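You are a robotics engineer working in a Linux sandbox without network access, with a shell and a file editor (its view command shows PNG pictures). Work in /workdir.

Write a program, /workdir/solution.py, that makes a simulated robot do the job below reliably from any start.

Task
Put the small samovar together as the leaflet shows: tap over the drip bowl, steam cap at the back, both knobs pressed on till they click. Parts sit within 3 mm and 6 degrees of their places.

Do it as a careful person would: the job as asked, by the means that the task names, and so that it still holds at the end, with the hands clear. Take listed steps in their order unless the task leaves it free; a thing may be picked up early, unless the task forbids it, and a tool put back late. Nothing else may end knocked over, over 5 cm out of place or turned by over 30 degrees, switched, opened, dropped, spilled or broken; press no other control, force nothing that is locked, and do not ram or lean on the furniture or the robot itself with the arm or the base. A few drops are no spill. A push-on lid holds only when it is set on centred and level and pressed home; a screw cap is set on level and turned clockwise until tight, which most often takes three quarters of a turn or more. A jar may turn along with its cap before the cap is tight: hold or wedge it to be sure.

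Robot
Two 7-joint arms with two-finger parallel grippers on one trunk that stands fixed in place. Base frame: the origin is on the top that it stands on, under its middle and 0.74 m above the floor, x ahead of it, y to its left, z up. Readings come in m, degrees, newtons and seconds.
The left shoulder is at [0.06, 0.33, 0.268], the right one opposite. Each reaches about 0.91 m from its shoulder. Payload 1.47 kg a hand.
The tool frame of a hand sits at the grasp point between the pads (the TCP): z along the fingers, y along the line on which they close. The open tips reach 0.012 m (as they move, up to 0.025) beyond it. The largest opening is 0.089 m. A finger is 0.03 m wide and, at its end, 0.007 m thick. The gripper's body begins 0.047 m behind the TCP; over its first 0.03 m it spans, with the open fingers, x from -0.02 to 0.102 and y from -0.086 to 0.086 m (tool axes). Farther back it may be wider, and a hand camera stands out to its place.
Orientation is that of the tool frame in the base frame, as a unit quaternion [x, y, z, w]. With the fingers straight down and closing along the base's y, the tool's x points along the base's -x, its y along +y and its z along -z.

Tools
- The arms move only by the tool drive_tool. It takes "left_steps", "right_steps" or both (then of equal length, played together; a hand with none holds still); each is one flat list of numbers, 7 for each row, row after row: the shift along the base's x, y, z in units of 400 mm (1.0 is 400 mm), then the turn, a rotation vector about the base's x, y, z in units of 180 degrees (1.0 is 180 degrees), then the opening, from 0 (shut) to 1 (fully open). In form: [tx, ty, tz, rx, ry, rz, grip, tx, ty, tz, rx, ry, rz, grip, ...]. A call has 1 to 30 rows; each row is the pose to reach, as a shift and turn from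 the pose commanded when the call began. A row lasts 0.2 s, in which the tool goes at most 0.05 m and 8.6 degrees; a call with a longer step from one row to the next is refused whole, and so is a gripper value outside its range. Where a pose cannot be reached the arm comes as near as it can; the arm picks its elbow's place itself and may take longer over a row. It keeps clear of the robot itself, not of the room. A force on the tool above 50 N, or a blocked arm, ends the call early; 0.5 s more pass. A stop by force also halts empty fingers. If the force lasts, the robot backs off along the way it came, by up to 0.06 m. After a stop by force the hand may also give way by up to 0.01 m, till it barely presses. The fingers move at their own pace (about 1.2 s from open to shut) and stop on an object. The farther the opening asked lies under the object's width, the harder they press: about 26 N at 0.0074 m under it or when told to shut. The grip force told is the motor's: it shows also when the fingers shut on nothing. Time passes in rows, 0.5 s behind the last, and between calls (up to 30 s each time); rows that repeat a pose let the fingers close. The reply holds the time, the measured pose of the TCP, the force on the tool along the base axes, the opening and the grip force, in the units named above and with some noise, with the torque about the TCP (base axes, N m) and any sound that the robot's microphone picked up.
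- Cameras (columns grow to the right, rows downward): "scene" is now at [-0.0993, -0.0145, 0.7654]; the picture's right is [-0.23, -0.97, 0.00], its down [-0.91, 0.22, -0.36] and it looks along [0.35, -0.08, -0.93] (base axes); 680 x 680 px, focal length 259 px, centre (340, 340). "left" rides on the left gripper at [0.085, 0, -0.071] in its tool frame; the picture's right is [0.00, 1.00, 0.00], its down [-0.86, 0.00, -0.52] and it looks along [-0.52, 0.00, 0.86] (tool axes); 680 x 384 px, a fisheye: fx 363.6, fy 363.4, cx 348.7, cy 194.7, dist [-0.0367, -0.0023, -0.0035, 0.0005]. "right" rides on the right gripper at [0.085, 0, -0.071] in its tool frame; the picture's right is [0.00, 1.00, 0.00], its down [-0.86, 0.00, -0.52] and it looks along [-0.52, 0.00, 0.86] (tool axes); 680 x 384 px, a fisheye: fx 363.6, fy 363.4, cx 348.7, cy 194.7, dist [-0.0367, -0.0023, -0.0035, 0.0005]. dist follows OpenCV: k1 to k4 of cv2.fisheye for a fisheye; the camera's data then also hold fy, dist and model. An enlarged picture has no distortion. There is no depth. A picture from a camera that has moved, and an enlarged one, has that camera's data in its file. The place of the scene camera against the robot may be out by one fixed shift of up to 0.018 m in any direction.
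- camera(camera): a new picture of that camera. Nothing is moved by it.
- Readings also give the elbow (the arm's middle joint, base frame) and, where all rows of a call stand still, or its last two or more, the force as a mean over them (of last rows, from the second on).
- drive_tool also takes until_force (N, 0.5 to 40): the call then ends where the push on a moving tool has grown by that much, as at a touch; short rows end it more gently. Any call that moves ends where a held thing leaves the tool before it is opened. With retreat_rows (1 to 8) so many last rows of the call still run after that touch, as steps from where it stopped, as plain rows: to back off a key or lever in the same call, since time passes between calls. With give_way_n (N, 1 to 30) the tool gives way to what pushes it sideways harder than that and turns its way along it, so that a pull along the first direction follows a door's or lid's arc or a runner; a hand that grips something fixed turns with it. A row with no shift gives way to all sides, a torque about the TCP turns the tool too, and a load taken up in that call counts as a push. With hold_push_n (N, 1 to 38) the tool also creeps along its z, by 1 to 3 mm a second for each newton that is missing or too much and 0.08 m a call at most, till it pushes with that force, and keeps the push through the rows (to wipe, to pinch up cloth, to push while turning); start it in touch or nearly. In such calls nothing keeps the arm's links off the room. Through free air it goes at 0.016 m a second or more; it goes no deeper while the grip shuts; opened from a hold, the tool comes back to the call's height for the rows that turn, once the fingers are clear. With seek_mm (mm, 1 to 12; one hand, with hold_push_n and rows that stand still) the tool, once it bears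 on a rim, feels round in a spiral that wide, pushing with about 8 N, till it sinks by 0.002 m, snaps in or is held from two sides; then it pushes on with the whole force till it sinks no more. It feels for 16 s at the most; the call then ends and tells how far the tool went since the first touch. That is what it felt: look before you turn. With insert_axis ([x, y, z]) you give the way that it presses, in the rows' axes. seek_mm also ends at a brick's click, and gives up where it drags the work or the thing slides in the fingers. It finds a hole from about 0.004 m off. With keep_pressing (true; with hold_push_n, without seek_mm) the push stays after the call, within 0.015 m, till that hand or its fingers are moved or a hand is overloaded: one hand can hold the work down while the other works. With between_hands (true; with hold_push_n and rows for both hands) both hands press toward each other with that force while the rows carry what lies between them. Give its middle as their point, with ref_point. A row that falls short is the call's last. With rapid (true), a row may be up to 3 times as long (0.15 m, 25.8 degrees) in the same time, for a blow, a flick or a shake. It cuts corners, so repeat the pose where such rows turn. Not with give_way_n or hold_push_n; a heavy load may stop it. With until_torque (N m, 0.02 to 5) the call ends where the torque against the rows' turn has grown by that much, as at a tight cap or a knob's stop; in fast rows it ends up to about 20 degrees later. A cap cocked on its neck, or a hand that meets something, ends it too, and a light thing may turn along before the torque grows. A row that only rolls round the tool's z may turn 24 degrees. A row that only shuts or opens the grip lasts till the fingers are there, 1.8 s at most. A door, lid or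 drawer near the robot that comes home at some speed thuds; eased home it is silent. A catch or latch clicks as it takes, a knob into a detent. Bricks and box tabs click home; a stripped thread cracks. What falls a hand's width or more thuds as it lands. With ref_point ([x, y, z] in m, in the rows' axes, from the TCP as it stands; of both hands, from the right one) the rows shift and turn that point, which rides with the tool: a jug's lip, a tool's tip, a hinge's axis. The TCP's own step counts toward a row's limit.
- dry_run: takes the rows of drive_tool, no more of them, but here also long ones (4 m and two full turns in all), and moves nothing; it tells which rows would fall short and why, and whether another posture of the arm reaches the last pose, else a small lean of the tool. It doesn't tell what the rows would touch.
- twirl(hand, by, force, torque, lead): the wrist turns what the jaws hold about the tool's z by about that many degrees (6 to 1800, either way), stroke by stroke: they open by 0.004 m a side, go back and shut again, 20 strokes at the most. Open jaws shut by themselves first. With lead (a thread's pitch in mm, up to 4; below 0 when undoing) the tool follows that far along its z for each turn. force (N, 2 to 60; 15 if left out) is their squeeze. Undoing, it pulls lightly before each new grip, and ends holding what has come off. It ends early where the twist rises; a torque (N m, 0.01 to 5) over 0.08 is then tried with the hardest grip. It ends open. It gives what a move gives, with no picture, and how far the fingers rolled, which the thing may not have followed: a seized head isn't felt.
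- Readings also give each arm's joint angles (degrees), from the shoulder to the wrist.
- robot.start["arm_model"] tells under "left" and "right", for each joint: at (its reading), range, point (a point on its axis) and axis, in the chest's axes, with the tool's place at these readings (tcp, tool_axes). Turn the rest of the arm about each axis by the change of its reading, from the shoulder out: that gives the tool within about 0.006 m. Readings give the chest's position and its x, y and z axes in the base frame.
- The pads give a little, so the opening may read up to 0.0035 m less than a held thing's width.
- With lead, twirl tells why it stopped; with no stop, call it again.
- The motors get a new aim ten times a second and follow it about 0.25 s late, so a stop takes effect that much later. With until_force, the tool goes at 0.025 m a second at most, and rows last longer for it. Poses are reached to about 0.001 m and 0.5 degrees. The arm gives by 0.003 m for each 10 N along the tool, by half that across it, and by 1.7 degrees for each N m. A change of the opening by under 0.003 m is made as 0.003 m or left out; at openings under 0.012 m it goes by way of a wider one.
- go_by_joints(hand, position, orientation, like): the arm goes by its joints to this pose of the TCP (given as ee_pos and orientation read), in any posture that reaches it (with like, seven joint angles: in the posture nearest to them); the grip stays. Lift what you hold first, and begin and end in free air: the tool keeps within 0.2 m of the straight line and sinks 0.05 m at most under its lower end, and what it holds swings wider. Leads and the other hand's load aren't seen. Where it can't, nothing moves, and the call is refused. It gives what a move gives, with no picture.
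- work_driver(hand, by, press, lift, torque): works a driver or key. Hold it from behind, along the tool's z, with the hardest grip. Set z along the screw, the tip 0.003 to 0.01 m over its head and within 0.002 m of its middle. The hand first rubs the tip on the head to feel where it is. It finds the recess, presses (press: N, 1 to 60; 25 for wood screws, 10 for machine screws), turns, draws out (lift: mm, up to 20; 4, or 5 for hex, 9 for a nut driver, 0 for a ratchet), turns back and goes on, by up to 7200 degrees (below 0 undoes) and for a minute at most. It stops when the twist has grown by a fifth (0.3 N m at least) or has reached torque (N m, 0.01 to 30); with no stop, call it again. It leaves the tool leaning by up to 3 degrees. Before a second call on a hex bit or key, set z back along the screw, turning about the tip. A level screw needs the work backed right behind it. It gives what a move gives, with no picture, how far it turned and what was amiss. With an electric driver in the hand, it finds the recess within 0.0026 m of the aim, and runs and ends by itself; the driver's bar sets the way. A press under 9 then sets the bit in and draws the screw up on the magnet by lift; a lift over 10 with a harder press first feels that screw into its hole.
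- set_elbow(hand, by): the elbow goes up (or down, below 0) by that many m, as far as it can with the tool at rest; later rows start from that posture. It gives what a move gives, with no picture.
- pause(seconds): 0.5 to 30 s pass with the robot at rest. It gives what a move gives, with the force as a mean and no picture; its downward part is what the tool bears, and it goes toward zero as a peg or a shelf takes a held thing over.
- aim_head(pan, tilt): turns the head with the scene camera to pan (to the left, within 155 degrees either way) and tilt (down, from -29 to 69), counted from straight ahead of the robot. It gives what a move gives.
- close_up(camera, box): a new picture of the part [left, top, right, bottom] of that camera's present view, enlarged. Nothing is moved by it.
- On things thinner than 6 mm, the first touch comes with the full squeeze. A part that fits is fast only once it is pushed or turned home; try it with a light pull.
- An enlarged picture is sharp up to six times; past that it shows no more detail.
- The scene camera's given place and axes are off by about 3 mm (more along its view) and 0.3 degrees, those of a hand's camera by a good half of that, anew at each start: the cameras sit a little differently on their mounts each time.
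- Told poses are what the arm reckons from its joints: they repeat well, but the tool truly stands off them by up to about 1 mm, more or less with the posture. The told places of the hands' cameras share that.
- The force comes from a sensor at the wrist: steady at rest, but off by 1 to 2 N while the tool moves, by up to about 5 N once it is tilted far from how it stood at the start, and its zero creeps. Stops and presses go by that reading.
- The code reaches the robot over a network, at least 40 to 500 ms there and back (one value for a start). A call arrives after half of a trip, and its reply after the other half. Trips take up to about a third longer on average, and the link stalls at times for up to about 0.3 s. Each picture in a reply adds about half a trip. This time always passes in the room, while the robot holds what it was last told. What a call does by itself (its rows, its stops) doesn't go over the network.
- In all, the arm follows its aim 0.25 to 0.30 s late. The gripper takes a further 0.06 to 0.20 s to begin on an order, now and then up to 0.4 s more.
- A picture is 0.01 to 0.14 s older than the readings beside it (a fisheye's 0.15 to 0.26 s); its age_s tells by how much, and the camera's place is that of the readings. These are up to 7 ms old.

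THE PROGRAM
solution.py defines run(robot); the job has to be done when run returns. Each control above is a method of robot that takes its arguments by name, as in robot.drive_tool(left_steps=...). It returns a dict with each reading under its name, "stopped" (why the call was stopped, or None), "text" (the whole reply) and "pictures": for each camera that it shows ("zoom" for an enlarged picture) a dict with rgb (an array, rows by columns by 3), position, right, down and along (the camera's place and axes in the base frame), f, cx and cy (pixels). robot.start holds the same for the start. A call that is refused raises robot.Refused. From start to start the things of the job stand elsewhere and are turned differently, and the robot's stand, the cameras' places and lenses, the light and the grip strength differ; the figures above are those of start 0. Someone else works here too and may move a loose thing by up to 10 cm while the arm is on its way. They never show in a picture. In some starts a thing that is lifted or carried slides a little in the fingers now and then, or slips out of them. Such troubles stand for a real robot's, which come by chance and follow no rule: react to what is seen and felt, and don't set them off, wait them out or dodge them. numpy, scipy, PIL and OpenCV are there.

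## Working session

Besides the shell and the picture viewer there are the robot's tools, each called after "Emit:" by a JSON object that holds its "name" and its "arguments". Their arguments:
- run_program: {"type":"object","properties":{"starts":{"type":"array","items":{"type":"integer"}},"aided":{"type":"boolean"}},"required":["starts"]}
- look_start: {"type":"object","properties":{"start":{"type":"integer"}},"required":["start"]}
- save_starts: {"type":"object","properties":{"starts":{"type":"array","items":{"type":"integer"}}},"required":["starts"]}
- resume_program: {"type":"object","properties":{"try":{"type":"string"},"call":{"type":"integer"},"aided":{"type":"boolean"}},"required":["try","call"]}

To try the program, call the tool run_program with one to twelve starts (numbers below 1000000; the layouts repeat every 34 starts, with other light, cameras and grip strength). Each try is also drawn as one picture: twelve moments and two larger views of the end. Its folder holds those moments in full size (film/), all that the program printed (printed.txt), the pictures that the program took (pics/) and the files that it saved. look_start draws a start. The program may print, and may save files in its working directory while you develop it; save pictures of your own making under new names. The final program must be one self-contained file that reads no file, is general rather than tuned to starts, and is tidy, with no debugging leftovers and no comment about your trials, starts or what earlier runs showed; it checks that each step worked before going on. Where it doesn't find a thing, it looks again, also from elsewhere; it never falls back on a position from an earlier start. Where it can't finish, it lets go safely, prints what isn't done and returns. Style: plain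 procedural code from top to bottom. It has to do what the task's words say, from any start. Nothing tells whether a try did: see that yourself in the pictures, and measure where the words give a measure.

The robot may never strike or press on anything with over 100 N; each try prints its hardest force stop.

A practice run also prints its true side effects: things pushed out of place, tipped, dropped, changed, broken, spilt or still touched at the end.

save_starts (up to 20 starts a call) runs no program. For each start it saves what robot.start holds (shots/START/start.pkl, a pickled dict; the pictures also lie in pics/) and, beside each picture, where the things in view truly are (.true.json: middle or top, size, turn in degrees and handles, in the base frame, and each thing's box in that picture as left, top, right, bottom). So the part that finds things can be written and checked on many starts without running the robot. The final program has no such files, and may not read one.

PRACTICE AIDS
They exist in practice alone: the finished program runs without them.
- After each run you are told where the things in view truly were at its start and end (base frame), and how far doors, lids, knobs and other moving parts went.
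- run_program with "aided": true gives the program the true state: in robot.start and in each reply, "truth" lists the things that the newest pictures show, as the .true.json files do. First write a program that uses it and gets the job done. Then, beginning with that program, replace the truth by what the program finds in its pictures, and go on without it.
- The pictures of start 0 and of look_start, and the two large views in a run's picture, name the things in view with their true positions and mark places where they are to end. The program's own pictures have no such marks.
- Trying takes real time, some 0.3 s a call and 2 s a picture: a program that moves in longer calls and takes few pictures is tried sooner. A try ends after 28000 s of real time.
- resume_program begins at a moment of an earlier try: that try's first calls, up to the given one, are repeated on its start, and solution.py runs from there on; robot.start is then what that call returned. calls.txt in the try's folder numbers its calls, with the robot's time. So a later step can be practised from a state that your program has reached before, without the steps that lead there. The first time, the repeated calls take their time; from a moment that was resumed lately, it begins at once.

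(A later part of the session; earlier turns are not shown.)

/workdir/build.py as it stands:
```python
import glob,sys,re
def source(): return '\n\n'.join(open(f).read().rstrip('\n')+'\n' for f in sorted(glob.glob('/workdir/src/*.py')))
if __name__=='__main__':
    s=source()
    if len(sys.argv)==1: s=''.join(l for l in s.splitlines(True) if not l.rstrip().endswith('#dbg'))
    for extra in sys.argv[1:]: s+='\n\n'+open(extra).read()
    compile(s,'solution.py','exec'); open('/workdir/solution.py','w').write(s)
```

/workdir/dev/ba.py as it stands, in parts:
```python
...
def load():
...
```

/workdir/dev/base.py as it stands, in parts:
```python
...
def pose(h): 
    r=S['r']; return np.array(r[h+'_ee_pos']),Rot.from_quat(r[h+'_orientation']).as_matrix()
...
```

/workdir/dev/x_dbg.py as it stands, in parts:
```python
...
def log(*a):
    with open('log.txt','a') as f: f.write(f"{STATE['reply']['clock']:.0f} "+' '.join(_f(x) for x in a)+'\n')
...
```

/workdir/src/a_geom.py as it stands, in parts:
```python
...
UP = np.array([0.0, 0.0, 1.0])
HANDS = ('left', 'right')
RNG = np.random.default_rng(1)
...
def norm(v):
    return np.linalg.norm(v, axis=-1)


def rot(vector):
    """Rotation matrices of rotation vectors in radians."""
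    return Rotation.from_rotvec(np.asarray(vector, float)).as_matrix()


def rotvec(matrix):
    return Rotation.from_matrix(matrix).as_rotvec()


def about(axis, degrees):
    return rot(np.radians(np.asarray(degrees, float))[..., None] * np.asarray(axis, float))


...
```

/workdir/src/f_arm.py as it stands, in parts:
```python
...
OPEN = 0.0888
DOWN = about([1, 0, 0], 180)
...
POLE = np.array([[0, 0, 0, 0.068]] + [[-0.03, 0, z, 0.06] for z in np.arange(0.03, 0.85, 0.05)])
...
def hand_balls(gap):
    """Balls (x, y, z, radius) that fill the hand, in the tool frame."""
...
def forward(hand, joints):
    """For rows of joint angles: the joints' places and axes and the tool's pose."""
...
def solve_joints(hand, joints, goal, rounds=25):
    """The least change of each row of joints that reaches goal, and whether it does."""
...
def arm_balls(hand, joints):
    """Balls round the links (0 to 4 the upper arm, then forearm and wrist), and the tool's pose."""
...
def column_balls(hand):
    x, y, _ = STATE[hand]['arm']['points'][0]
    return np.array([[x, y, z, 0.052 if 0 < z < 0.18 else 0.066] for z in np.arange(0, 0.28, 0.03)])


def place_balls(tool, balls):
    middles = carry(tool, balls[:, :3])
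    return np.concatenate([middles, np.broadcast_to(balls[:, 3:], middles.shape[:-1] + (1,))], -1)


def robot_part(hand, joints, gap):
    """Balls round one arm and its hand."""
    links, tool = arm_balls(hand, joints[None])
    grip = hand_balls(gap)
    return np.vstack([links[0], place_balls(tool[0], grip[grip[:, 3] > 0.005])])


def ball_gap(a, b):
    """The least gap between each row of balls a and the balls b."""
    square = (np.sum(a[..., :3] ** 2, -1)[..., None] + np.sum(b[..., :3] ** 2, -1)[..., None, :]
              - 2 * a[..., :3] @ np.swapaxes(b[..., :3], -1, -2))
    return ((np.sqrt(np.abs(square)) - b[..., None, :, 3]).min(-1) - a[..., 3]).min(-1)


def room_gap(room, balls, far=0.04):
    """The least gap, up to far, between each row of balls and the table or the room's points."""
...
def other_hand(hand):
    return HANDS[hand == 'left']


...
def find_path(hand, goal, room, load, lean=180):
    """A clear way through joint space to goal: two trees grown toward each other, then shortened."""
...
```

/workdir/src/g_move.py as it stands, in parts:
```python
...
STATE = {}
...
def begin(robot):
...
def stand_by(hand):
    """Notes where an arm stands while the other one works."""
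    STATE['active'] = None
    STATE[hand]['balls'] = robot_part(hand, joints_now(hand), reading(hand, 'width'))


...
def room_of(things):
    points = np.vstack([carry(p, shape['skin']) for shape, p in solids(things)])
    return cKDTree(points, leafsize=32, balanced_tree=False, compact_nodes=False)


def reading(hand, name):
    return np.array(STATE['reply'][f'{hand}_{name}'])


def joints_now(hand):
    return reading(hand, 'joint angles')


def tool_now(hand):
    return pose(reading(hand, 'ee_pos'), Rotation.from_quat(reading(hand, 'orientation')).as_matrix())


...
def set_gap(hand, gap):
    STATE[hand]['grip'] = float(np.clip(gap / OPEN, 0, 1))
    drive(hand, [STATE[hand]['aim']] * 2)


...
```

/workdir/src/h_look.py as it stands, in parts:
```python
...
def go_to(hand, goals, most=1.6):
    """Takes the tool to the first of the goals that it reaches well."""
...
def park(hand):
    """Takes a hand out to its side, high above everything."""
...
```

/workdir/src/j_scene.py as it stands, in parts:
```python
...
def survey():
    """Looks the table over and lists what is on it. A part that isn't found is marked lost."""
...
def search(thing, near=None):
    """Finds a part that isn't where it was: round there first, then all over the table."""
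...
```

```bash
cd /workdir; for s in 4 10 11 0; do echo == $s; grep -A9 " NO " runs/023_start$s/log.txt | grep " NO \|dry\|frac" | cut -c1-330; done
```

```text
== 4
98 NO left [63 20 8.40 95 -3.00 65 -28] [65 16.57 7.31 100 -1.98 64 -67] [0.2558 -0.2039 0.2050 t179.8 y-90.0] [0.2350 -0.1921 0.2058 t179.7 y-7.8] other [-65 -28 -10.80 121 -4.90 86 5.40] [0.1200 -0.6599 0.3596 t179.8 y-90.0]
98 dry left hand would fall short: row 1 (row 1: the arm would meet the other arm; short by 0.014 m and 23.0 degrees; no clear posture reaches the last pose from here; it does with the tool turned by [-30.0, 2.0, 0.0] degrees about the base axes)
98    frac 0 0.50 False [64 18.39 7.86 97 -2.49 65 -48] [0.2451 -0.1983 0.2058 t179.8 y-44.8] 
99    frac 0 0.25 True [63 19.29 8.13 96 -2.75 65 -38] [0.2502 -0.2012 0.2057 t179.8 y-65.8] [-1.60 0.00 1.90 0.00 -0.80 -0.00 0.40]
99    frac 0.25 0.50 False [64 18.39 7.86 97 -2.49 65 -48] [0.2451 -0.1983 0.2058 t179.8 y-44.8] 
100    frac 0.25 0.38 True [64 18.84 7.99 97 -2.62 65 -43] [0.2476 -0.1997 0.2057 t179.8 y-55.1] [-2.40 0.20 2.80 0.00 -1.10 0.10 0.60]
100    frac 0.38 0.50 False [64 18.39 7.86 97 -2.49 65 -48] [0.2451 -0.1983 0.2058 t179.8 y-44.8] 
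100    frac 0.38 0.44 False [64 18.61 7.92 97 -2.55 65 -45] [0.2463 -0.1990 0.2058 t179.8 y-49.9] 
101    frac 0.38 0.41 True [64 18.73 7.96 97 -2.59 65 -44] [0.2470 -0.1994 0.2057 t179.8 y-52.5] [-2.60 0.10 3.00 0.10 -1.20 0.00 0.90]
101    frac 0.41 0.44 False [64 18.61 7.92 97 -2.55 65 -45] [0.2463 -0.1990 0.2058 t179.8 y-49.9] 
101 NO left [61 18.80 11.00 97 -3.80 65 -43] [62 16.01 10.61 101 -3.21 64 -74] [0.2471 -0.1993 0.2054 t179.7 y-126.9] [0.2305 -0.1898 0.2058 t180.0 y-52.8] other [-65 -28 -10.80 121 -4.90 86 5.40] [0.1200 -0.6599 0.3596 t179.8 y-90.0]
101 dry left hand would fall short: row 1 (row 1: the arm would meet the other arm; short by 0.019 m and 32.0 degrees; no clear posture reaches the last pose from here; it does with the tool turned by [-26.0, -16.0, 0.0] degrees about the base axes)
101    frac 0 0.50 False [62 17.40 10.81 99 -3.51 64 -59] [0.2387 -0.1946 0.2059 t179.9 y-57.5] 
101    frac 0 0.25 False [61 18.10 10.90 98 -3.65 65 -51] [0.2428 -0.1969 0.2059 t179.9 y-60.6] 
101    frac 0 0.12 False [61 18.45 10.95 97 -3.73 65 -47] [0.2449 -0.1980 0.2059 t179.9 y-62.4] 
101    frac 0 0.06 False [61 18.63 10.98 97 -3.76 65 -45] [0.2459 -0.1986 0.2059 t179.9 y-63.3] 
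101    frac 0 0.03 False [61 18.71 10.99 97 -3.78 65 -44] [0.2465 -0.1988 0.2059 t179.9 y-63.8] 
102    frac 0 0.02 True [61 18.76 10.99 97 -3.79 65 -44] [0.2467 -0.1990 0.2059 t179.9 y-64.0] [-0.10 0.10 0.10 -0.10 -0.00 0.00 -0.00]
102    frac 0.02 0.03 False [61 18.71 10.99 97 -3.78 65 -44] [0.2465 -0.1988 0.2059 t179.9 y-63.8] 
102    frac 0.02 0.02 False [61 18.73 10.99 97 -3.79 65 -44] [0.2466 -0.1989 0.2059 t179.9 y-63.9] 
102 NO left [61 18.90 11.10 97 -3.80 65 -44] [62 16.06 10.66 101 -3.21 64 -74] [0.2471 -0.1993 0.2054 t179.8 y-90.0] [0.2305 -0.1898 0.2054 t179.9 y-94.9] other [-65 -28 -10.80 121 -4.90 86 5.40] [0.1200 -0.6599 0.3596 t179.8 y-90.0]
102 dry left hand would fall short: row 1 (row 1: the arm would meet the other arm; short by 0.019 m and 32.0 degrees; no clear posture reaches the last pose from here; it does with the tool turned by [-26.0, -16.0, 0.0] degrees about the base axes)
102    frac 0 0.50 False [62 17.48 10.88 99 -3.51 64 -59] [0.2386 -0.1945 0.2052 t179.9 y-101.9] 
102    frac 0 0.25 False [61 18.19 10.99 98 -3.65 65 -51] [0.2428 -0.1968 0.2051 t179.8 y-105.6] 
102    frac 0 0.12 False [61 18.54 11.05 97 -3.73 65 -48] [0.2449 -0.1979 0.2051 t179.8 y-107.6] 
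102    frac 0 0.06 False [61 18.72 11.07 97 -3.76 65 -46] [0.2459 -0.1985 0.2050 t179.8 y-108.6] 
102    frac 0 0.03 False [61 18.81 11.09 97 -3.78 65 -45] [0.2464 -0.1987 0.2050 t179.8 y-109.1] 
102    frac 0 0.02 False [61 18.86 11.09 97 -3.79 65 -44] [0.2467 -0.1989 0.2050 t179.8 y-109.3] 
104    frac 0 0.01 True [61 18.88 11.10 97 -3.80 65 -44] [0.2468 -0.1989 0.2050 t179.8 y-109.4] [-0.00 0.00 0.00 -0.00 -0.00 0.00 0.30]
104    frac 0.01 0.02 False [61 18.86 11.09 97 -3.79 65 -44] [0.2467 -0.1989 0.2050 t179.8 y-109.3] 
== 10
121 NO left [44 -56 -43 172 108 -21 -88] [53 -43 -37 170 148 -51 -119] [0.3605 0.3459 0.1397 t135.3 y107.8] [0.1749 0.3473 0.0999 t179.9 y36.2] other [-60 -28 -14.70 121 -6.80 87 7.60] [0.1201 -0.6603 0.3599 t179.8 y90.0]
121 dry every row is in reach
122    frac 0 0.50 True [48 -49 -40 171 128 -36 -103] [0.2767 0.3511 0.1008 t156.8 y121.5] [0.60 -0.50 -0.10 0.20 -0.70 -0.30 1.10]
122    frac 0.50 1 False [53 -43 -37 170 148 -51 -119] [0.1749 0.3473 0.0999 t179.9 y36.2] 
123    frac 0.50 0.75 True [51 -46 -39 171 138 -44 -111] [0.2268 0.3504 0.0951 t168.2 y128.6] [0.70 -0.50 -0.10 0.20 -0.60 -0.50 1.10]
123    frac 0.75 1 False [53 -43 -37 170 148 -51 -119] [0.1749 0.3473 0.0999 t179.9 y36.2] 
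124    frac 0.75 0.88 True [52 -45 -38 171 143 -47 -115] [0.2009 0.3492 0.0962 t174.0 y131.7] [0.90 -0.40 -0.70 0.10 -0.60 -0.30 0.60]
124    frac 0.88 1 False [53 -43 -37 170 148 -51 -119] [0.1749 0.3473 0.0999 t179.9 y36.2] 
125    frac 0.88 0.94 True [52 -44 -37 170 146 -49 -117] [0.1879 0.3483 0.0977 t177.0 y132.5] [1.50 -1.30 -1.10 0.20 -1.30 -0.70 1.60]
125    frac 0.94 1 False [53 -43 -37 170 148 -51 -119] [0.1749 0.3473 0.0999 t179.9 y36.2] 
125 NO left [54 -45 -38 171 144 -50 -116] [53 -43 -37 170 148 -51 -119] [0.1882 0.3485 0.0973 t176.8 y125.1] [0.1749 0.3473 0.0999 t179.9 y36.2] other [-60 -28 -14.70 121 -6.80 87 7.60] [0.1201 -0.6603 0.3599 t179.8 y90.0]
125 dry every row is in reach
126    frac 0 0.50 True [54 -44 -38 171 146 -51 -118] [0.1818 0.3479 0.0987 t178.3 y124.7] [1.50 -0.50 -0.70 0.10 -0.80 -0.40 1.50]
126    frac 0.50 1 False [53 -43 -37 170 148 -51 -119] [0.1749 0.3473 0.0999 t179.9 y36.2] 
126    frac 0.50 0.75 False [53 -44 -37 170 147 -51 -118] [0.1784 0.3476 0.0993 t179.1 y122.1] 
126    frac 0.50 0.62 False [53 -44 -38 170 147 -51 -118] [0.1801 0.3478 0.0990 t178.7 y124.0] 
126    frac 0.50 0.56 False [53 -44 -38 171 146 -51 -118] [0.1810 0.3479 0.0989 t178.5 y124.4] 
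126    frac 0.50 0.53 False [54 -44 -38 171 146 -51 -118] [0.1814 0.3479 0.0988 t178.4 y124.6] 
127    frac 0.50 0.52 True [54 -44 -38 171 146 -51 -118] [0.1816 0.3479 0.0988 t178.4 y124.6] [1.50 -0.60 -0.90 0.10 -0.80 -0.40 1.60]
127    frac 0.52 0.53 False [54 -44 -38 171 146 -51 -118] [0.1814 0.3479 0.0988 t178.4 y124.6] 
127 NO left [55 -45 -39 171 145 -51 -116] [53 -43 -37 170 148 -51 -119] [0.1823 0.3477 0.0984 t178.4 y119.5] [0.1749 0.3473 0.0999 t179.9 y36.2] other [-60 -28 -14.60 121 -6.80 87 7.60] [0.1202 -0.6602 0.3599 t179.8 y90.0]
127 dry left hand would fall short: row 1 (row 1: the arm would meet the robot's body; short by 0.008 m and 2.0 degrees; no clear posture reaches the last pose from here; it does with the tool turned by [-13.0, 8.0, 0.0] degrees about the base axes)
127    frac 0 0.50 False [54 -44 -38 170 147 -51 -118] [0.1786 0.3474 0.0992 t179.2 y117.5] 
127    frac 0 0.25 False [55 -45 -38 171 146 -51 -117] [0.1805 0.3474 0.0988 t178.8 y118.6] 
128    frac 0 0.12 True [55 -45 -38 171 146 -51 -116] [0.1814 0.3474 0.0986 t178.6 y118.6] [0.10 -0.40 0.10 0.20 -0.20 -0.10 0.50]
128    frac 0.12 0.25 False [55 -45 -38 171 146 -51 -117] [0.1805 0.3474 0.0988 t178.8 y118.6] 
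128    frac 0.12 0.19 False [55 -45 -38 171 146 -51 -117] [0.1809 0.3474 0.0987 t178.7 y118.6] 
129    frac 0.12 0.16 True [55 -45 -38 171 146 -51 -117] [0.1812 0.3474 0.0987 t178.6 y118.6] [0.20 -0.40 0.10 0.20 -0.30 -0.10 0.60]
129    frac 0.16 0.19 False [55 -45 -38 171 146 -51 -117] [0.1809 0.3474 0.0987 t178.7 y118.6] 
129    frac 0.16 0.17 False [55 -45 -38 171 146 -51 -117] [0.1811 0.3474 0.0987 t178.6 y118.6] 
== 11
154 NO left [60 -29 -36 160 111 -22 -28] [53 -27 -24 159 74 0.49 -27] [0.3992 0.2902 0.1415 t145.9 y81.2] [0.4449 0.1608 0.2053 t132.9 y75.1] other [-59 -28 -15.20 121 -7.10 87 8.00] [0.1208 -0.6604 0.3600 t179.9 y180.0]
154 dry every row is in reach
156    frac 0 0.50 True [56 -28 -30 160 93 -10.90 -27] [0.4420 0.2300 0.1801 t136.1 y78.5] [1.10 0.20 -0.90 -1.10 3.80 -0.50 -3.80]
157    frac 0.50 1 True [53 -27 -24 159 74 0.49 -27] [0.4449 0.1608 0.2053 t132.9 y75.1] [-1.00 0.20 0.70 -0.10 -0.20 0.70 0.20]
938 NO right [-46 -48 21 147 22 79 -21] [-26 -70 51 173 49 74 -50] [0.3208 -0.3894 0.2630 t174.2 y-51.1] [0.2543 -0.2683 0.1077 t180.0 y-78.1] other [-68 -28 -9.00 121 -4.10 86 4.70] [0.1199 0.6603 0.3598 t179.9 y0.0]
938 dry every row is in reach
940    frac 0 0.50 True [-36 -59 36 160 36 77 -36] [0.2979 -0.2893 0.1846 t175.8 y-20.0] [0.30 0.20 -0.30 0.20 -0.20 -0.30 0.20]
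940    frac 0.50 1 False [-26 -70 51 173 49 74 -50] [0.2543 -0.2683 0.1077 t180.0 y-78.1] 
941    frac 0.50 0.75 True [-31 -64 44 167 43 75 -43] [0.2754 -0.2688 0.1443 t177.5 y-4.7] [3.10 2.10 -2.30 0.50 -2.40 -2.30 2.50]
941    frac 0.75 1 False [-26 -70 51 173 49 74 -50] [0.2543 -0.2683 0.1077 t180.0 y-78.1] 
942    frac 0.75 0.88 True [-28 -67 47 170 46 75 -47] [0.2643 -0.2662 0.1253 t178.7 y2.8] [3.00 2.50 -2.60 0.60 -2.60 -2.50 2.30]
942    frac 0.88 1 False [-26 -70 51 173 49 74 -50] [0.2543 -0.2683 0.1077 t180.0 y-78.1] 
944    frac 0.88 0.94 True [-27 -68 49 172 48 74 -48] [0.2591 -0.2666 0.1163 t179.3 y6.5] [3.00 2.60 -2.70 0.50 -2.60 -2.60 2.40]
944    frac 0.94 1 False [-26 -70 51 173 49 74 -50] [0.2543 -0.2683 0.1077 t180.0 y-78.1] 
944 NO right [-24 -66 47 172 45 72 -46] [-26 -70 51 173 49 74 -50] [0.2589 -0.2663 0.1160 t179.1 y0.0] [0.2543 -0.2683 0.1077 t180.0 y-78.1] other [-68 -28 -9.00 121 -4.10 86 4.70] [0.1203 0.6600 0.3597 t179.9 y0.0]
944 dry every row is in reach
944    frac 0 0.50 False [-25 -68 49 173 47 73 -48] [0.2561 -0.2671 0.1118 t179.5 y11.2] 
944    frac 0 0.25 False [-24 -67 48 172 46 72 -47] [0.2572 -0.2667 0.1138 t179.3 y11.7] 
944    frac 0 0.12 False [-24 -66 47 172 46 72 -47] [0.2577 -0.2666 0.1148 t179.2 y11.9] 
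946    frac 0 0.06 True [-24 -66 47 172 45 72 -46] [0.2580 -0.2665 0.1153 t179.1 y12.1] [1.10 0.80 -1.00 0.20 -0.80 -0.80 1.00]
946    frac 0.06 0.12 False [-24 -66 47 172 46 72 -47] [0.2577 -0.2666 0.1148 t179.2 y11.9] 
946    frac 0.06 0.09 False [-24 -66 47 172 46 72 -46] [0.2579 -0.2665 0.1150 t179.2 y12.0] 
946    frac 0.06 0.08 False [-24 -66 47 172 46 72 -46] [0.2579 -0.2665 0.1152 t179.2 y12.1] 
948    frac 0.06 0.07 True [-24 -66 47 172 46 72 -46] [0.2580 -0.2665 0.1152 t179.2 y12.1] [1.00 0.80 -1.00 0.20 -0.80 -0.90 1.00]
== 0
114 NO left [29 -43 37 143 30 76 -81] [9.49 -87 61 171 61 92 -43] [0.1198 0.0246 0.2418 t175.0 y-2.6] [0.1427 0.1433 0.1089 t180.0 y-165.5] other [-60 -28 -14.60 121 -6.80 87 7.60] [0.1200 -0.6598 0.3601 t179.7 y53.1]
114 dry every row is in reach
116    frac 0 0.50 True [19.44 -65 49 157 45 84 -62] [0.1027 0.0820 0.1748 t176.6 y-95.6] [-0.40 -0.20 0.40 -0.10 0.20 0.20 0.10]
116    frac 0.50 1 False [9.49 -87 61 171 61 92 -43] [0.1427 0.1433 0.1089 t180.0 y-165.5] 
117    frac 0.50 0.75 True [14.47 -76 55 164 53 88 -52] [0.1165 0.1113 0.1389 t177.8 y-139.2] [-1.00 -1.30 0.50 -0.20 0.70 1.20 -0.80]
117    frac 0.75 1 False [9.49 -87 61 171 61 92 -43] [0.1427 0.1433 0.1089 t180.0 y-165.5] 
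118    frac 0.75 0.88 True [11.98 -82 58 167 57 90 -47] [0.1282 0.1268 0.1229 t178.7 y-156.6] [0.00 -0.00 -0.10 0.10 0.10 -0.10 0.10]
118    frac 0.88 1 False [9.49 -87 61 171 61 92 -43] [0.1427 0.1433 0.1089 t180.0 y-165.5] 
118    frac 0.88 0.94 False [10.73 -85 59 169 59 91 -45] [0.1351 0.1350 0.1156 t179.3 y-164.2] 
120    frac 0.88 0.91 True [11.36 -83 59 168 58 90 -46] [0.1316 0.1309 0.1192 t179.0 y-160.5] [0.70 0.90 -0.30 0.20 -0.40 -1.00 0.60]
120 NO left [12.10 -82 58 168 58 89 -46] [9.49 -87 61 171 61 92 -43] [0.1316 0.1314 0.1187 t179.0 y180.0] [0.1427 0.1434 0.1089 t180.0 y-136.8] other [-60 -28 -14.60 121 -6.80 87 7.60] [0.1199 -0.6599 0.3601 t179.7 y53.1]
120 dry every row is in reach
120    frac 0 0.50 False [10.80 -85 60 170 59 91 -44] [0.1369 0.1371 0.1137 t179.5 y-163.2] 
120    frac 0 0.25 False [11.45 -84 59 169 58 90 -45] [0.1341 0.1340 0.1163 t179.2 y-160.1] 
120    frac 0 0.12 False [11.77 -83 59 169 58 90 -45] [0.1328 0.1325 0.1176 t179.1 y-158.5] 
122    frac 0 0.06 True [11.94 -83 58 169 58 90 -45] [0.1321 0.1318 0.1182 t179.1 y-157.7] [0.30 0.10 -0.30 0.00 -0.30 -0.10 0.20]
122    frac 0.06 0.12 False [11.77 -83 59 169 58 90 -45] [0.1328 0.1325 0.1176 t179.1 y-158.5] 
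122    frac 0.06 0.09 False [11.86 -83 59 169 58 90 -45] [0.1325 0.1321 0.1179 t179.1 y-158.1] 
123    frac 0.06 0.08 True [11.90 -83 59 169 58 90 -45] [0.1323 0.1319 0.1181 t179.1 y-157.9] [0.30 0.20 -0.10 0.10 -0.20 -0.20 0.20]
123    frac 0.08 0.09 False [11.86 -83 59 169 58 90 -45] [0.1325 0.1321 0.1179 t179.1 y-158.1] 
123 NO left [12.20 -82 58 169 58 89 -45] [9.49 -87 61 171 61 92 -43] [0.1317 0.1322 0.1176 t179.1 y-165.7] [0.1427 0.1434 0.1089 t180.0 y-136.8] other [-60 -28 -14.60 121 -6.80 87 7.60] [0.1199 -0.6599 0.3601 t179.7 y53.1]
123 dry left hand would fall short: row 1 (row 1: the arm would meet the robot's body; short by 0.018 m and 7.0 degrees; another posture of the arm reaches the last pose)
123    frac 0 0.50 False [10.85 -85 60 170 59 91 -44] [0.1371 0.1378 0.1132 t179.5 y-166.8] 
123    frac 0 0.25 False [11.52 -84 59 169 58 90 -45] [0.1345 0.1351 0.1155 t179.3 y-164.3] 
123    frac 0 0.12 False [11.86 -83 59 169 58 90 -45] [0.1332 0.1338 0.1166 t179.2 y-163.0] 
123    frac 0 0.06 False [12.03 -83 59 169 58 90 -45] [0.1325 0.1331 0.1172 t179.1 y-162.4] 
123    frac 0 0.03 False [12.12 -83 58 169 58 89 -45] [0.1322 0.1328 0.1175 t179.1 y-162.1] 
123    frac 0 0.02 False [12.16 -83 58 169 58 89 -45] [0.1321 0.1326 0.1177 t179.1 y-161.9] 
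123    frac 0 0.01 False [12.18 -83 58 169 58 89 -45] [0.1320 0.1325 0.1177 t179.1 y-161.8] 
123    frac 0 0.00 False [12.19 -83 58 169 58 89 -45] [0.1319 0.1325 0.1178 t179.0 y-161.8] 
```

```bash
cd /workdir; cat dev/lib.py dev/off.py | head -70; ls shots | tr '\n' ' '; python - <<'EOF'
import pickle,numpy as np
s=pickle.load(open('/workdir/shots/0/start.pkl','rb'))
np.set_printoptions(precision=4,suppress=True)
for k,v in s['arm_model']['left'].items(): print(k,np.array(v))
EOF
```

```text
import glob as _g,pickle,json,time,sys,os
for _f in sorted(_g.glob('/workdir/src/*.py')): exec(compile(open(_f).read(),_f,'exec'))
np.set_printoptions(precision=4,suppress=True,linewidth=200)
KIND={'samovar foot':'foot','samovar tank':'tank','drip bowl':'bowl','fire grate':'grate','tap plug':'plug','samovar cover':'cover','steam cap':'cap','samovar crown':'crown','flue damper':'damper','cover knob':'knob'}
def draw(view,things,im=None,colour=(0,255,0),gamma=0.7,scale=1):
    if im is None:
        im=(255*(view['rgb'][:,:,::-1]/255.)**gamma).astype(np.uint8); im=cv2.resize(im,None,fx=scale,fy=scale,interpolation=cv2.INTER_AREA if scale<1 else cv2.INTER_CUBIC)
    eye=view['camera'][:3,3]
    for k,(s,p) in enumerate(things):
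        P=carry(p,outline(s,spot(inv(p),eye))[0]); P=P[~hidden(P,eye,view['hides']+things[:k]+things[k+1:])]
        for u in (project(view,P)+0.5)*scale-0.5:
            x,y=int(round(u[0])),int(round(u[1]))
            if 0<=x<im.shape[1] and 0<=y<im.shape[0]: im[y,x:x+2]=colour
    return im
def tile(ims,n,out='/tmp/a.png',size=None):
    if size: ims=[cv2.resize(i,None,fx=size/max(i.shape[:2]),fy=size/max(i.shape[:2]),interpolation=cv2.INTER_AREA) for i in ims]
    h=max(i.shape[0] for i in ims); w=max(i.shape[1] for i in ims)
    ims=[np.pad(i,((0,h-i.shape[0]),(0,w-i.shape[1]),(0,0))) for i in ims]
    while len(ims)%n: ims.append(ims[0]*0)
    cv2.imwrite(out,np.vstack([np.hstack(ims[i:i+n]) for i in range(0,len(ims),n)]))
def label(im,t): cv2.putText(im,t,(3,14),0,0.45,(255,0,255),1); return im
def log(*a): pass
def show(*a): pass
from data import *
R=pickle.load(open('/workdir/dev/refs.pkl','rb'))
class Fake:
    class Refused(Exception): pass
def setup(run):
    r=Fake(); n=int(run.split('start')[1]); r.start=pickle.load(open(f'/workdir/shots/{n}/start.pkl','rb')); begin(r); STATE['reply']=dict(r.start)
    if not os.path.exists('/workdir/dev/truths.pkl'): pickle.dump({k:load(k)[2] for k in RUNS},open('/workdir/dev/truths.pkl','wb'))
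    T=pickle.load(open('/workdir/dev/truths.pkl','rb'))[run]
    things=[dict(kind=o['kind'],pose=o['pose'].copy(),placed=False) for o in R[run]]
    for t in T:
        k=t['name'].replace('samovar ','')
        if k in('leaflet','tank board','parts board'): things.append(dict(kind=k,pose=pose([*t['centre'][:2],0],about(UP,t['yaw'])),placed=False))
    STATE['things']=things; room=room_of(things)
    for h,side in(('right',-1),('left',1)):
        j=find_posture(h,[pose([0.12,0.66*side,.36],about(UP,80*side)@DOWN)],room,hand_balls(OPEN))[0]; STATE['reply'][h+'_joint angles']=j; stand_by(h)
    return things
SE={'grate':('foot',(0,0,34.3),26),'bowl':('foot',(0,-96,7.6),4),'tank':('foot',(0,0,49),19),'plug':('tank',(0,-84,33.6),21),'cover':('tank',(0,0,105.8),55),'cap':('cover',(0,43,9.25),12),'knob':('cover',(43,0,9.25),11),'crown':('cover',(0,0,28.3),26),'damper':('tank',(0,0,152),8)}
def desc(t,pl):
    if not pl: return 'NONE'
    a=t['pose']@pl['grasp']; b=pl['end']; g=b@inv(pl['grasp'])
    return f"{pl['hand'][0]}{pl['cost']:.1f} {angle(a[:3,2],-UP):.0f}>{angle(b[:3,2],-UP):.0f}"+('' if pl['aim']['seat'] else f" T{angle(g[:3,2],UP):.0f}")
if __name__=='__main__':
  for run in RUNS[int(sys.argv[1])::2]:
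    things=setup(run); line=run[4:]; k=1; t00=time.time()
    get=lambda kind:[t for t in things if t['kind']==kind and not(kind=='knob' and t['placed'])][0]
    for kind in('grate','bowl','tank','plug','cover','cap','knob','knob','crown','damper'):
        t=get(kind); par,at,depth=SE[kind]; at=np.array(at)*MM
        if kind=='knob': at=at*[k,1,1]; k=-k
        t.update(parent=get(par),seat=at,depth=depth*MM); t['set down']=0; line+=f" |{kind[:3]}({angle(t['pose'][:3,2],UP):.0f})"
        for i in range(4):
            pl=choose_plan(t); line+=' '+desc(t,pl)
            if not pl or pl['aim']['seat']: break
            g=pl['end']@inv(pl['grasp']); ax=g[:3,2]; t['set down']+=1
            turn=np.eye(3) if ax[2]>.3 else swing(UP,unit(ax*[1,1,0])-.05*UP)
            t['pose']=resting(SHAPES[kind],g[:3,3],turn[None])[0]; t['pose'][2,3]+=floor_levels(g[None,:3,3])[0]
        t['pose']=seat_pose(t); t['placed']=True
    print(line,f't{time.time()-t00:.0f}',flush=True)
0 1 10 11 12 13 14 15 16 17 18 19 2 3 4 5 6 7 8 9 at [  31.46   10.99   10.4    82.86   -1.99   86.32 -138.17]
range [[-175.  175.]
 [-116.  118.]
 [-175.  175.]
 [  -3.  181.]
 [-175.  175.]
 [ -95.  178.]
 [-175.  175.]]
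point [[ 0.06    0.33    0.    ]
 [ 0.06    0.33    0.    ]
 [ 0.1076  0.3009  0.2877]
 [ 0.1459  0.2663  0.2778]
 [ 0.4062  0.0372  0.3332]
 [ 0.4062  0.0372  0.3332]
 [ 0.4629 -0.0135  0.2362]]
axis [[ 0.      0.     -1.    ]
 [ 0.5219  0.853   0.    ]
 [-0.1626  0.0995 -0.9817]
 [ 0.6645  0.7465 -0.0344]
 [-0.7439  0.6652  0.064 ]
 [ 0.6666  0.7454  0.0002]
 [-0.0003  0.      1.    ]]
slides [False False False False False False False]
tcp [ 0.4629 -0.0135  0.0864]
tool_axes [[-1.     -0.0006 -0.0003]
 [-0.0006  1.      0.    ]
 [ 0.0003  0.     -1.    ]]
```

```bash
cd /workdir/dev; export OMP_NUM_THREADS=1 OPENBLAS_NUM_THREADS=1; cat > gaps.py <<'EOF'
from lib import *
class Fake:
    class Refused(Exception): pass
r=Fake(); r.start=pickle.load(open('/workdir/shots/0/start.pkl','rb')); begin(r)
def cats(hand,q,qo,gap=OPEN):
    links,tool=arm_balls(hand,np.array([q],float)); g=place_balls(tool,hand_balls(gap))
    hb=hand_balls(gap); cam=hb[:,0]>0.04; fing=(hb[:,2]>-0.047)&~cam; body=~cam&~fing
    parts=dict(upper=links[:,:4],elbow=links[:,4:6],fore=links[:,6:11],wrist=links[:,11:],body=g[:,body],fing=g[:,fing],cam=g[:,cam])
    ob=dict(col=column_balls(hand),ocol=column_balls(other_hand(hand)),pole=POLE,oarm=robot_part(other_hand(hand),np.array(qo,float),OPEN),up=links[0,:4])
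    out=[]
    for a,A in parts.items():
        for b,B in ob.items():
            if (a in('upper','elbow') and b in('col','up')) or (a=='fore' and b=='up'): continue
            out.append((float(ball_gap(A,B)[0]),a,b))
    return sorted(out)
if __name__=='__main__':
  for hand,q,qo in [('left',[61,18.8,11,97,-3.8,65,-44],[-65,-28,-10.8,121,-4.9,86,5.4]),('left',[55,-45,-38.5,171,145.5,-51,-116.5],[-60,-28,-14.7,121,-6.8,87,7.6]),('right',[-24,-66,47,172,45,72,-46],[-68,-28,-9,121,-4.1,86,4.7]),('left',[12.2,-82,58,169,58,89,-45],[-60,-28,-14.6,121,-6.8,87,7.6])]:
    print([(round(g*1000),a,b) for g,a,b in cats(hand,q,qo)[:5]])
EOF
python gaps.py
```

```text
[(69, 'cam', 'ocol'), (83, 'cam', 'oarm'), (93, 'fore', 'pole'), (100, 'elbow', 'pole'), (109, 'wrist', 'oarm')]
[(11, 'body', 'col'), (12, 'wrist', 'col'), (33, 'wrist', 'up'), (49, 'body', 'up'), (49, 'fing', 'col')]
[(48, 'fore', 'col'), (51, 'wrist', 'col'), (56, 'fore', 'pole'), (69, 'elbow', 'pole'), (81, 'wrist', 'up')]
[(64, 'fore', 'col'), (66, 'wrist', 'pole'), (66, 'body', 'pole'), (67, 'wrist', 'col'), (71, 'fore', 'pole')]
```

```bash
cd /workdir; cat > dev/x_walk.py <<'EOF'
DATA=[]
def _go(hand,joints):
    goal = forward(hand, joints[None])[2][0]; now=joints_now(hand)
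    try:
        STATE['reply'] = STATE['robot'].go_by_joints(hand=hand, position=goal[:3, 3].tolist(), orientation=Rotation.from_matrix(goal[:3, :3]).as_quat().tolist(), like=joints.tolist())
        STATE[hand]['aim']=goal; ok=True; why=STATE['reply']['stopped']
    except STATE['robot'].Refused as e:
        ok=False; why=str(e)
    DATA.append(dict(hand=hand,frm=now,q=joints,ok=ok,got=joints_now(hand),other=joints_now(other_hand(hand)),why=why,width=reading(hand,'width'),owidth=reading(other_hand(hand),'width')))
    return ok
def travel(hand, path):
    for a, b in zip(path, path[1:]):
        for joints in np.linspace(a, b, int(np.abs(b - a).max() / 45) + 2)[1:]:
            if not _go(hand,joints): return False
    return True
def _gaps(hand,Q,room,load):
    links,tool=arm_balls(hand,Q); grip=place_balls(tool,load[load[:,3]>0.005])
    al=np.concatenate([links,grip],1); o=other_hand(hand)
    return dict(room=np.minimum(room_gap(room,links),room_gap(room,place_balls(tool,load))),col=ball_gap(al[:,6:],column_balls(hand)),ocol=ball_gap(al,column_balls(o)),pole=ball_gap(al,POLE),oarm=ball_gap(al,STATE[o]['balls']),up=ball_gap(al[:,11:],links[:,:4])),tool
def run(robot):
    import time
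    begin(robot); survey(); room=room_of(STATE['things']); t0=time.time(); trial=0
    while len(DATA)<3000 and time.time()-t0<2400:
        hand=HANDS[(trial//12)%2]; o=other_hand(hand); low,high=STATE[hand]['arm']['limits']+[[4],[-4]]
        if trial%12==0:
            stand_by(hand); park(o); stand_by(o)
            if (trial//24)%3==2:
                park(hand)
                go_to(o,[pose([RNG.uniform(.22,.42),RNG.uniform(-.2,.2),RNG.uniform(.24,.3)],rot(RNG.normal(0,.4,3)*[1,1,0])@about(UP,RNG.uniform(0,360))@DOWN) for _ in range(10)]); stand_by(o); free=True
            else: free=False
            STATE['active']=hand; set_gap(hand,RNG.choice([OPEN,0.03,0.03,0.06]))
        trial+=1; load=hand_balls(reading(hand,'width')); cat='oarm' if free else RNG.choice(['col','col','ocol','pole','pole','up'])
        n=400; P=RNG.uniform([0.05,-.7,.03],[.55,.7,.4],(n,3)); way=RNG.uniform(0,360,n)
        T=pose(P,about(about(UP,way)[:,:,0],np.abs(RNG.normal(0,35,n)))@about(UP,RNG.uniform(0,360,n))@DOWN)
        S=RNG.uniform(low,high,(n,7))*RNG.choice([.1,.4,1],(n,1)); S[:,3]=RNG.uniform(60,170,n); S[:300,5]=RNG.uniform(20,120,300); S[:,6]=RNG.uniform(low[6],high[6],n)
        Q,good=solve_joints(hand,S,T,20); Q=Q[good]; G,_=_gaps(hand,Q,room,load)
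        safe=lambda G,k: (G['room']>0.03)&np.all([G[c]>k*m for c,m in dict(col=.05,ocol=.09,pole=.08,oarm=.09,up=.04).items() if c!=cat],0)
        c=np.flatnonzero(safe(G,1)&(G[cat]>(0.04 if cat in('col','up') else 0.08))&(G[cat]<0.14))
        if not len(c): continue
        q=Q[c[np.argmin(norm(Q[c]-joints_now(hand))+RNG.uniform(0,200,len(c)))]]
        path=find_path(hand,q,room,load)
        if not path or not travel(hand,path): continue
        for rep in range(3):
            now=joints_now(hand); Q=np.clip(now+RNG.normal(0,11,(300,7))*[1,1,1,1,1.5,1.5,2.5],low,high)
            G,_=_gaps(hand,Q,room,load); H,_=_gaps(hand,(Q+now)/2,room,load)
            c=np.flatnonzero(safe(G,.9)&safe(H,.9)&(G[cat]>0.003)&(G[cat]<0.025))
            if not len(c): break
            q=Q[RNG.choice(c)]; lo,hi=0,1
            if not _go(hand,q):
                for k in range(4):
                    m=(lo+hi)/2
                    if _go(hand,now+(q-now)*m): lo=m
                    else: hi=m
                goal=forward(hand,q[None])[2][0]; t=tool_now(hand)
                steps=[*((goal[:3,3]-t[:3,3])/.4),*(rotvec(goal[:3,:3]@t[:3,:3].T)/np.pi),STATE[hand]['grip']]
                DATA.append(dict(hand=hand,edge=True,cat=cat,lo=now+(q-now)*lo,hi=now+(q-now)*hi,got=joints_now(hand),other=joints_now(o),width=reading(hand,'width'),owidth=reading(o,'width'),dry=robot.dry_run(**{hand+'_steps':[float(x) for x in steps]})['text'][:200]))
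            _go(hand,now)
        pickle.dump((robot.start['arm_model'],robot.start['chest axes'],robot.start['chest position'],DATA),open('walk.pkl','wb'))
    log('done',len(DATA),trial,time.time()-t0)
EOF
python build.py dev/x_dbg.py dev/x_walk.py
```

```text
(no output)
```

Emit:
{"name": "run_program", "arguments": {"starts": [1,7]}}

```text
start 1: the program ran to its end; ended at 4003 s after 2850 calls; force stops 0; side effects: none; picture: runs/024_start1/film.png
truly, at the start (base frame, m): samovar foot middle [0.322, -0.208, 0.03], turned 132.0 degrees; samovar tank middle [0.462, 0.144, 0.089], turned -28.0 degrees; drip bowl middle [0.236, 0.219, 0.024], turned -89.0 degrees; fire grate middle [0.269, 0.132, 0.026], turned 35.0 degrees; tap plug middle [0.312, -0.61, 0.036], turned 69.0 degrees; samovar cover middle [0.435, -0.478, 0.024], turned -90.0 degrees; steam cap middle [0.263, -0.583, 0.021], turned 24.0 degrees; samovar crown middle [0.229, -0.431, 0.029], turned 146.0 degrees; flue damper middle [0.199, -0.599, 0.024], turned 119.0 degrees; cover knob middle [0.371, -0.385, 0.014], turned 67.0 degrees; cover knob middle [0.27, -0.537, 0.019], turned 56.0 degrees; samovar leaflet middle [0.629, -0.255, 0.133], turned -90.0 degrees; samovar tank board middle [0.354, 0.119, 0.011], turned -95.0 degrees
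truly, at the end (base frame, m): samovar foot middle [0.371, -0.175, 0.03], turned 121.0 degrees; samovar tank middle [0.462, 0.144, 0.089], turned -28.0 degrees; drip bowl middle [0.236, 0.219, 0.024], turned -89.0 degrees; fire grate middle [0.269, 0.132, 0.026], turned 35.0 degrees; tap plug middle [0.312, -0.61, 0.036], turned 69.0 degrees; samovar cover middle [0.435, -0.478, 0.024], turned -90.0 degrees; steam cap middle [0.263, -0.583, 0.021], turned 24.0 degrees; cover knob middle [0.371, -0.385, 0.014], turned 67.0 degrees; cover knob middle [0.27, -0.537, 0.019], turned 56.0 degrees; samovar leaflet middle [0.629, -0.255, 0.133], turned -90.0 degrees; samovar tank board middle [0.354, 0.119, 0.011], turned -95.0 degrees

start 7: the program ran to its end; ended at 4015 s after 2844 calls; force stops 0; side effects: none; picture: runs/024_start7/film.png
truly, at the start (base frame, m): samovar foot middle [0.427, -0.255, 0.03], turned 2.0 degrees; samovar tank middle [0.397, 0.214, 0.089], turned -136.0 degrees; drip bowl middle [0.234, 0.128, 0.024], turned -12.0 degrees; fire grate middle [0.424, 0.004, 0.026], turned -129.0 degrees; tap plug middle [0.466, -0.567, 0.036], turned -84.0 degrees; samovar cover middle [0.433, -0.481, 0.024], turned -92.0 degrees; steam cap middle [0.272, -0.635, 0.021], turned -6.0 degrees; samovar crown middle [0.241, -0.483, 0.029], turned 30.0 degrees; flue damper middle [0.219, -0.587, 0.029], turned -43.0 degrees; cover knob middle [0.276, -0.391, 0.019], turned -71.0 degrees; cover knob middle [0.356, -0.437, 0.019], turned 83.0 degrees; samovar leaflet middle [0.632, -0.238, 0.133], turned -90.0 degrees; samovar tank board middle [0.356, 0.096, 0.011], turned -88.0 degrees
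truly, at the end (base frame, m): samovar foot middle [0.427, -0.255, 0.03], turned 2.0 degrees; samovar tank middle [0.397, 0.214, 0.089], turned -136.0 degrees; drip bowl middle [0.234, 0.128, 0.024], turned -12.0 degrees; fire grate middle [0.424, 0.004, 0.026], turned -129.0 degrees; tap plug middle [0.466, -0.567, 0.036], turned -84.0 degrees; samovar cover middle [0.433, -0.481, 0.024], turned -92.0 degrees; steam cap middle [0.272, -0.635, 0.021], turned -6.0 degrees; samovar crown middle [0.241, -0.483, 0.029], turned 30.0 degrees; flue damper middle [0.219, -0.587, 0.029], turned -43.0 degrees; cover knob middle [0.276, -0.391, 0.019], turned -71.0 degrees; cover knob middle [0.356, -0.437, 0.019], turned 83.0 degrees; samovar parts board middle [0.362, -0.524, 0.015], turned -92.0 degrees; samovar leaflet middle [0.632, -0.238, 0.133], turned -90.0 degrees
```

```bash
cd /workdir/dev; export OMP_NUM_THREADS=1 OPENBLAS_NUM_THREADS=1; cat > walk.py <<'EOF'
from gaps import *
import re,collections
D=[]
for f in ('024_start1','024_start7'): D+=pickle.load(open(f'/workdir/runs/{f}/walk.pkl','rb'))[3]
E=[d for d in D if d.get('edge')]; A=[d for d in D if d.get('ok')]; N=[d for d in D if d.get('ok') is False]
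if __name__=='__main__':
    print(len(E),len(A),len(N),collections.Counter(d['why'] for d in N+A))
    rows=collections.defaultdict(list)
    for d in E:
        m=re.search(r'row 1: ([^;]*);',d['dry']); why=m.group(1) if m else d['dry'][:25]
        c=cats(d['hand'],(d['lo']+d['hi'])/2,d['other'],d['width'])
        want={'col':['col'],'ocol':['ocol'],'pole':['pole'],'up':['up'],'oarm':['oarm']}[d['cat']]
        g=[x for x in c if x[2] in want][0]
        rows[(d['cat'],g[1])].append((round(g[0]*1000),why[-10:]))
    for k,v in sorted(rows.items()):
        print(k,len(v),sorted(x[0] for x in v)[::max(1,len(v)//20)],dict(collections.Counter(x[1] for x in v)))
    lo=collections.defaultdict(list)
    for d in A:
        for g,a,b in cats(d['hand'],d['got'],d['other'],d['width']): lo[(b,a)].append(g*1000)
    for k,v in sorted(lo.items()): print('accepted',k,np.sort(v)[[0,3,10,30]].round())
EOF
python walk.py
```

```text
191 4956 353 Counter({None: 4954, 'it found no way there; nothing moved': 353, 'stopped (left hand): the arm was blocked (arm near the other arm); the commanded pose is now the measured one': 2})
(np.str_('col'), 'body') 19 [9, 9, 10, 10, 12, 12, 13, 13, 14, 15, 18, 19, 19, 20, 21, 23, 24, 30, 36] {"bot's body": 8, 's in reach': 11}
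(np.str_('col'), 'cam') 5 [7, 10, 23, 28, 45] {'s in reach': 4, "bot's body": 1}
(np.str_('col'), 'fing') 90 [-3, -1, 2, 3, 6, 8, 10, 10, 12, 13, 14, 15, 15, 16, 16, 18, 19, 20, 21, 25, 29, 32, 46] {'s in reach': 42, "bot's body": 48}
(np.str_('col'), 'fore') 12 [26, 26, 26, 27, 27, 30, 32, 32, 36, 37, 55, 55] {'s in reach': 9, "bot's body": 3}
('oarm', 'body') 18 [-6, -5, -3, -1, -1, 3, 10, 13, 14, 14, 16, 18, 20, 20, 25, 27, 33, 37] {'s in reach': 15, ' other arm': 3}
('oarm', 'cam') 4 [-9, 17, 25, 29] {'s in reach': 3, ' other arm': 1}
('oarm', 'elbow') 1 [20] {'s in reach': 1}
('oarm', 'fing') 22 [-8, -8, -6, -5, -4, -3, -2, -1, -1, 1, 2, 2, 3, 6, 6, 8, 9, 10, 17, 20, 24, 27] {'s in reach': 20, ' other arm': 2}
('oarm', 'wrist') 7 [10, 14, 14, 18, 31, 31, 38] {'s in reach': 5, ' other arm': 2}
(np.str_('ocol'), 'fing') 5 [18, 21, 21, 27, 52] {' other arm': 2, "bot's body": 3}
(np.str_('ocol'), 'wrist') 1 [20] {'s in reach': 1}
(np.str_('pole'), 'cam') 1 [18] {'s in reach': 1}
(np.str_('pole'), 'elbow') 1 [20] {'s in reach': 1}
(np.str_('pole'), 'wrist') 1 [18] {'s in reach': 1}
(np.str_('up'), 'fing') 4 [13, 15, 16, 22] {"bot's body": 2, 's in reach': 2}
accepted ('col', 'body') [ 3.  7. 11. 14.]
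accepted ('col', 'cam') [ 4.  7. 13. 18.]
accepted ('col', 'fing') [-2.  0.  4.  7.]
accepted ('col', 'fore') [ 8. 21. 22. 22.]
accepted ('col', 'wrist') [11. 23. 24. 25.]
accepted ('oarm', 'body') [-10.  -5.  -1.   5.]
accepted ('oarm', 'cam') [-10.  -7.   3.   9.]
accepted ('oarm', 'elbow') [-1.  5. 19. 51.]
accepted ('oarm', 'fing') [-10.  -6.  -0.   3.]
accepted ('oarm', 'fore') [-5.  3.  7. 15.]
accepted ('oarm', 'upper') [ 6. 11. 38. 88.]
accepted ('oarm', 'wrist') [-13.  -5.   3.   7.]
accepted ('ocol', 'body') [12. 21. 30. 81.]
accepted ('ocol', 'cam') [ 12.  25.  88. 102.]
accepted ('ocol', 'elbow') [237. 245. 278. 313.]
accepted ('ocol', 'fing') [13. 19. 28. 89.]
accepted ('ocol', 'fore') [ 59.  89. 141. 164.]
accepted ('ocol', 'upper') [240. 259. 292. 333.]
accepted ('ocol', 'wrist') [ 16.  23.  81. 114.]
accepted ('pole', 'body') [ 3.  7. 11. 20.]
accepted ('pole', 'cam') [ 4.  8. 12. 26.]
accepted ('pole', 'elbow') [-50.  -0.   9.  20.]
accepted ('pole', 'fing') [-9. -0.  6. 15.]
accepted ('pole', 'fore') [ 1.  5. 10. 16.]
accepted ('pole', 'upper') [-53.  -3.   4.  12.]
accepted ('pole', 'wrist') [ 3.  5.  7. 15.]
accepted ('up', 'body') [14. 27. 51. 60.]
accepted ('up', 'cam') [35. 43. 50. 62.]
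accepted ('up', 'fing') [ 2. 12. 21. 36.]
accepted ('up', 'wrist') [52. 61. 61. 62.]
```

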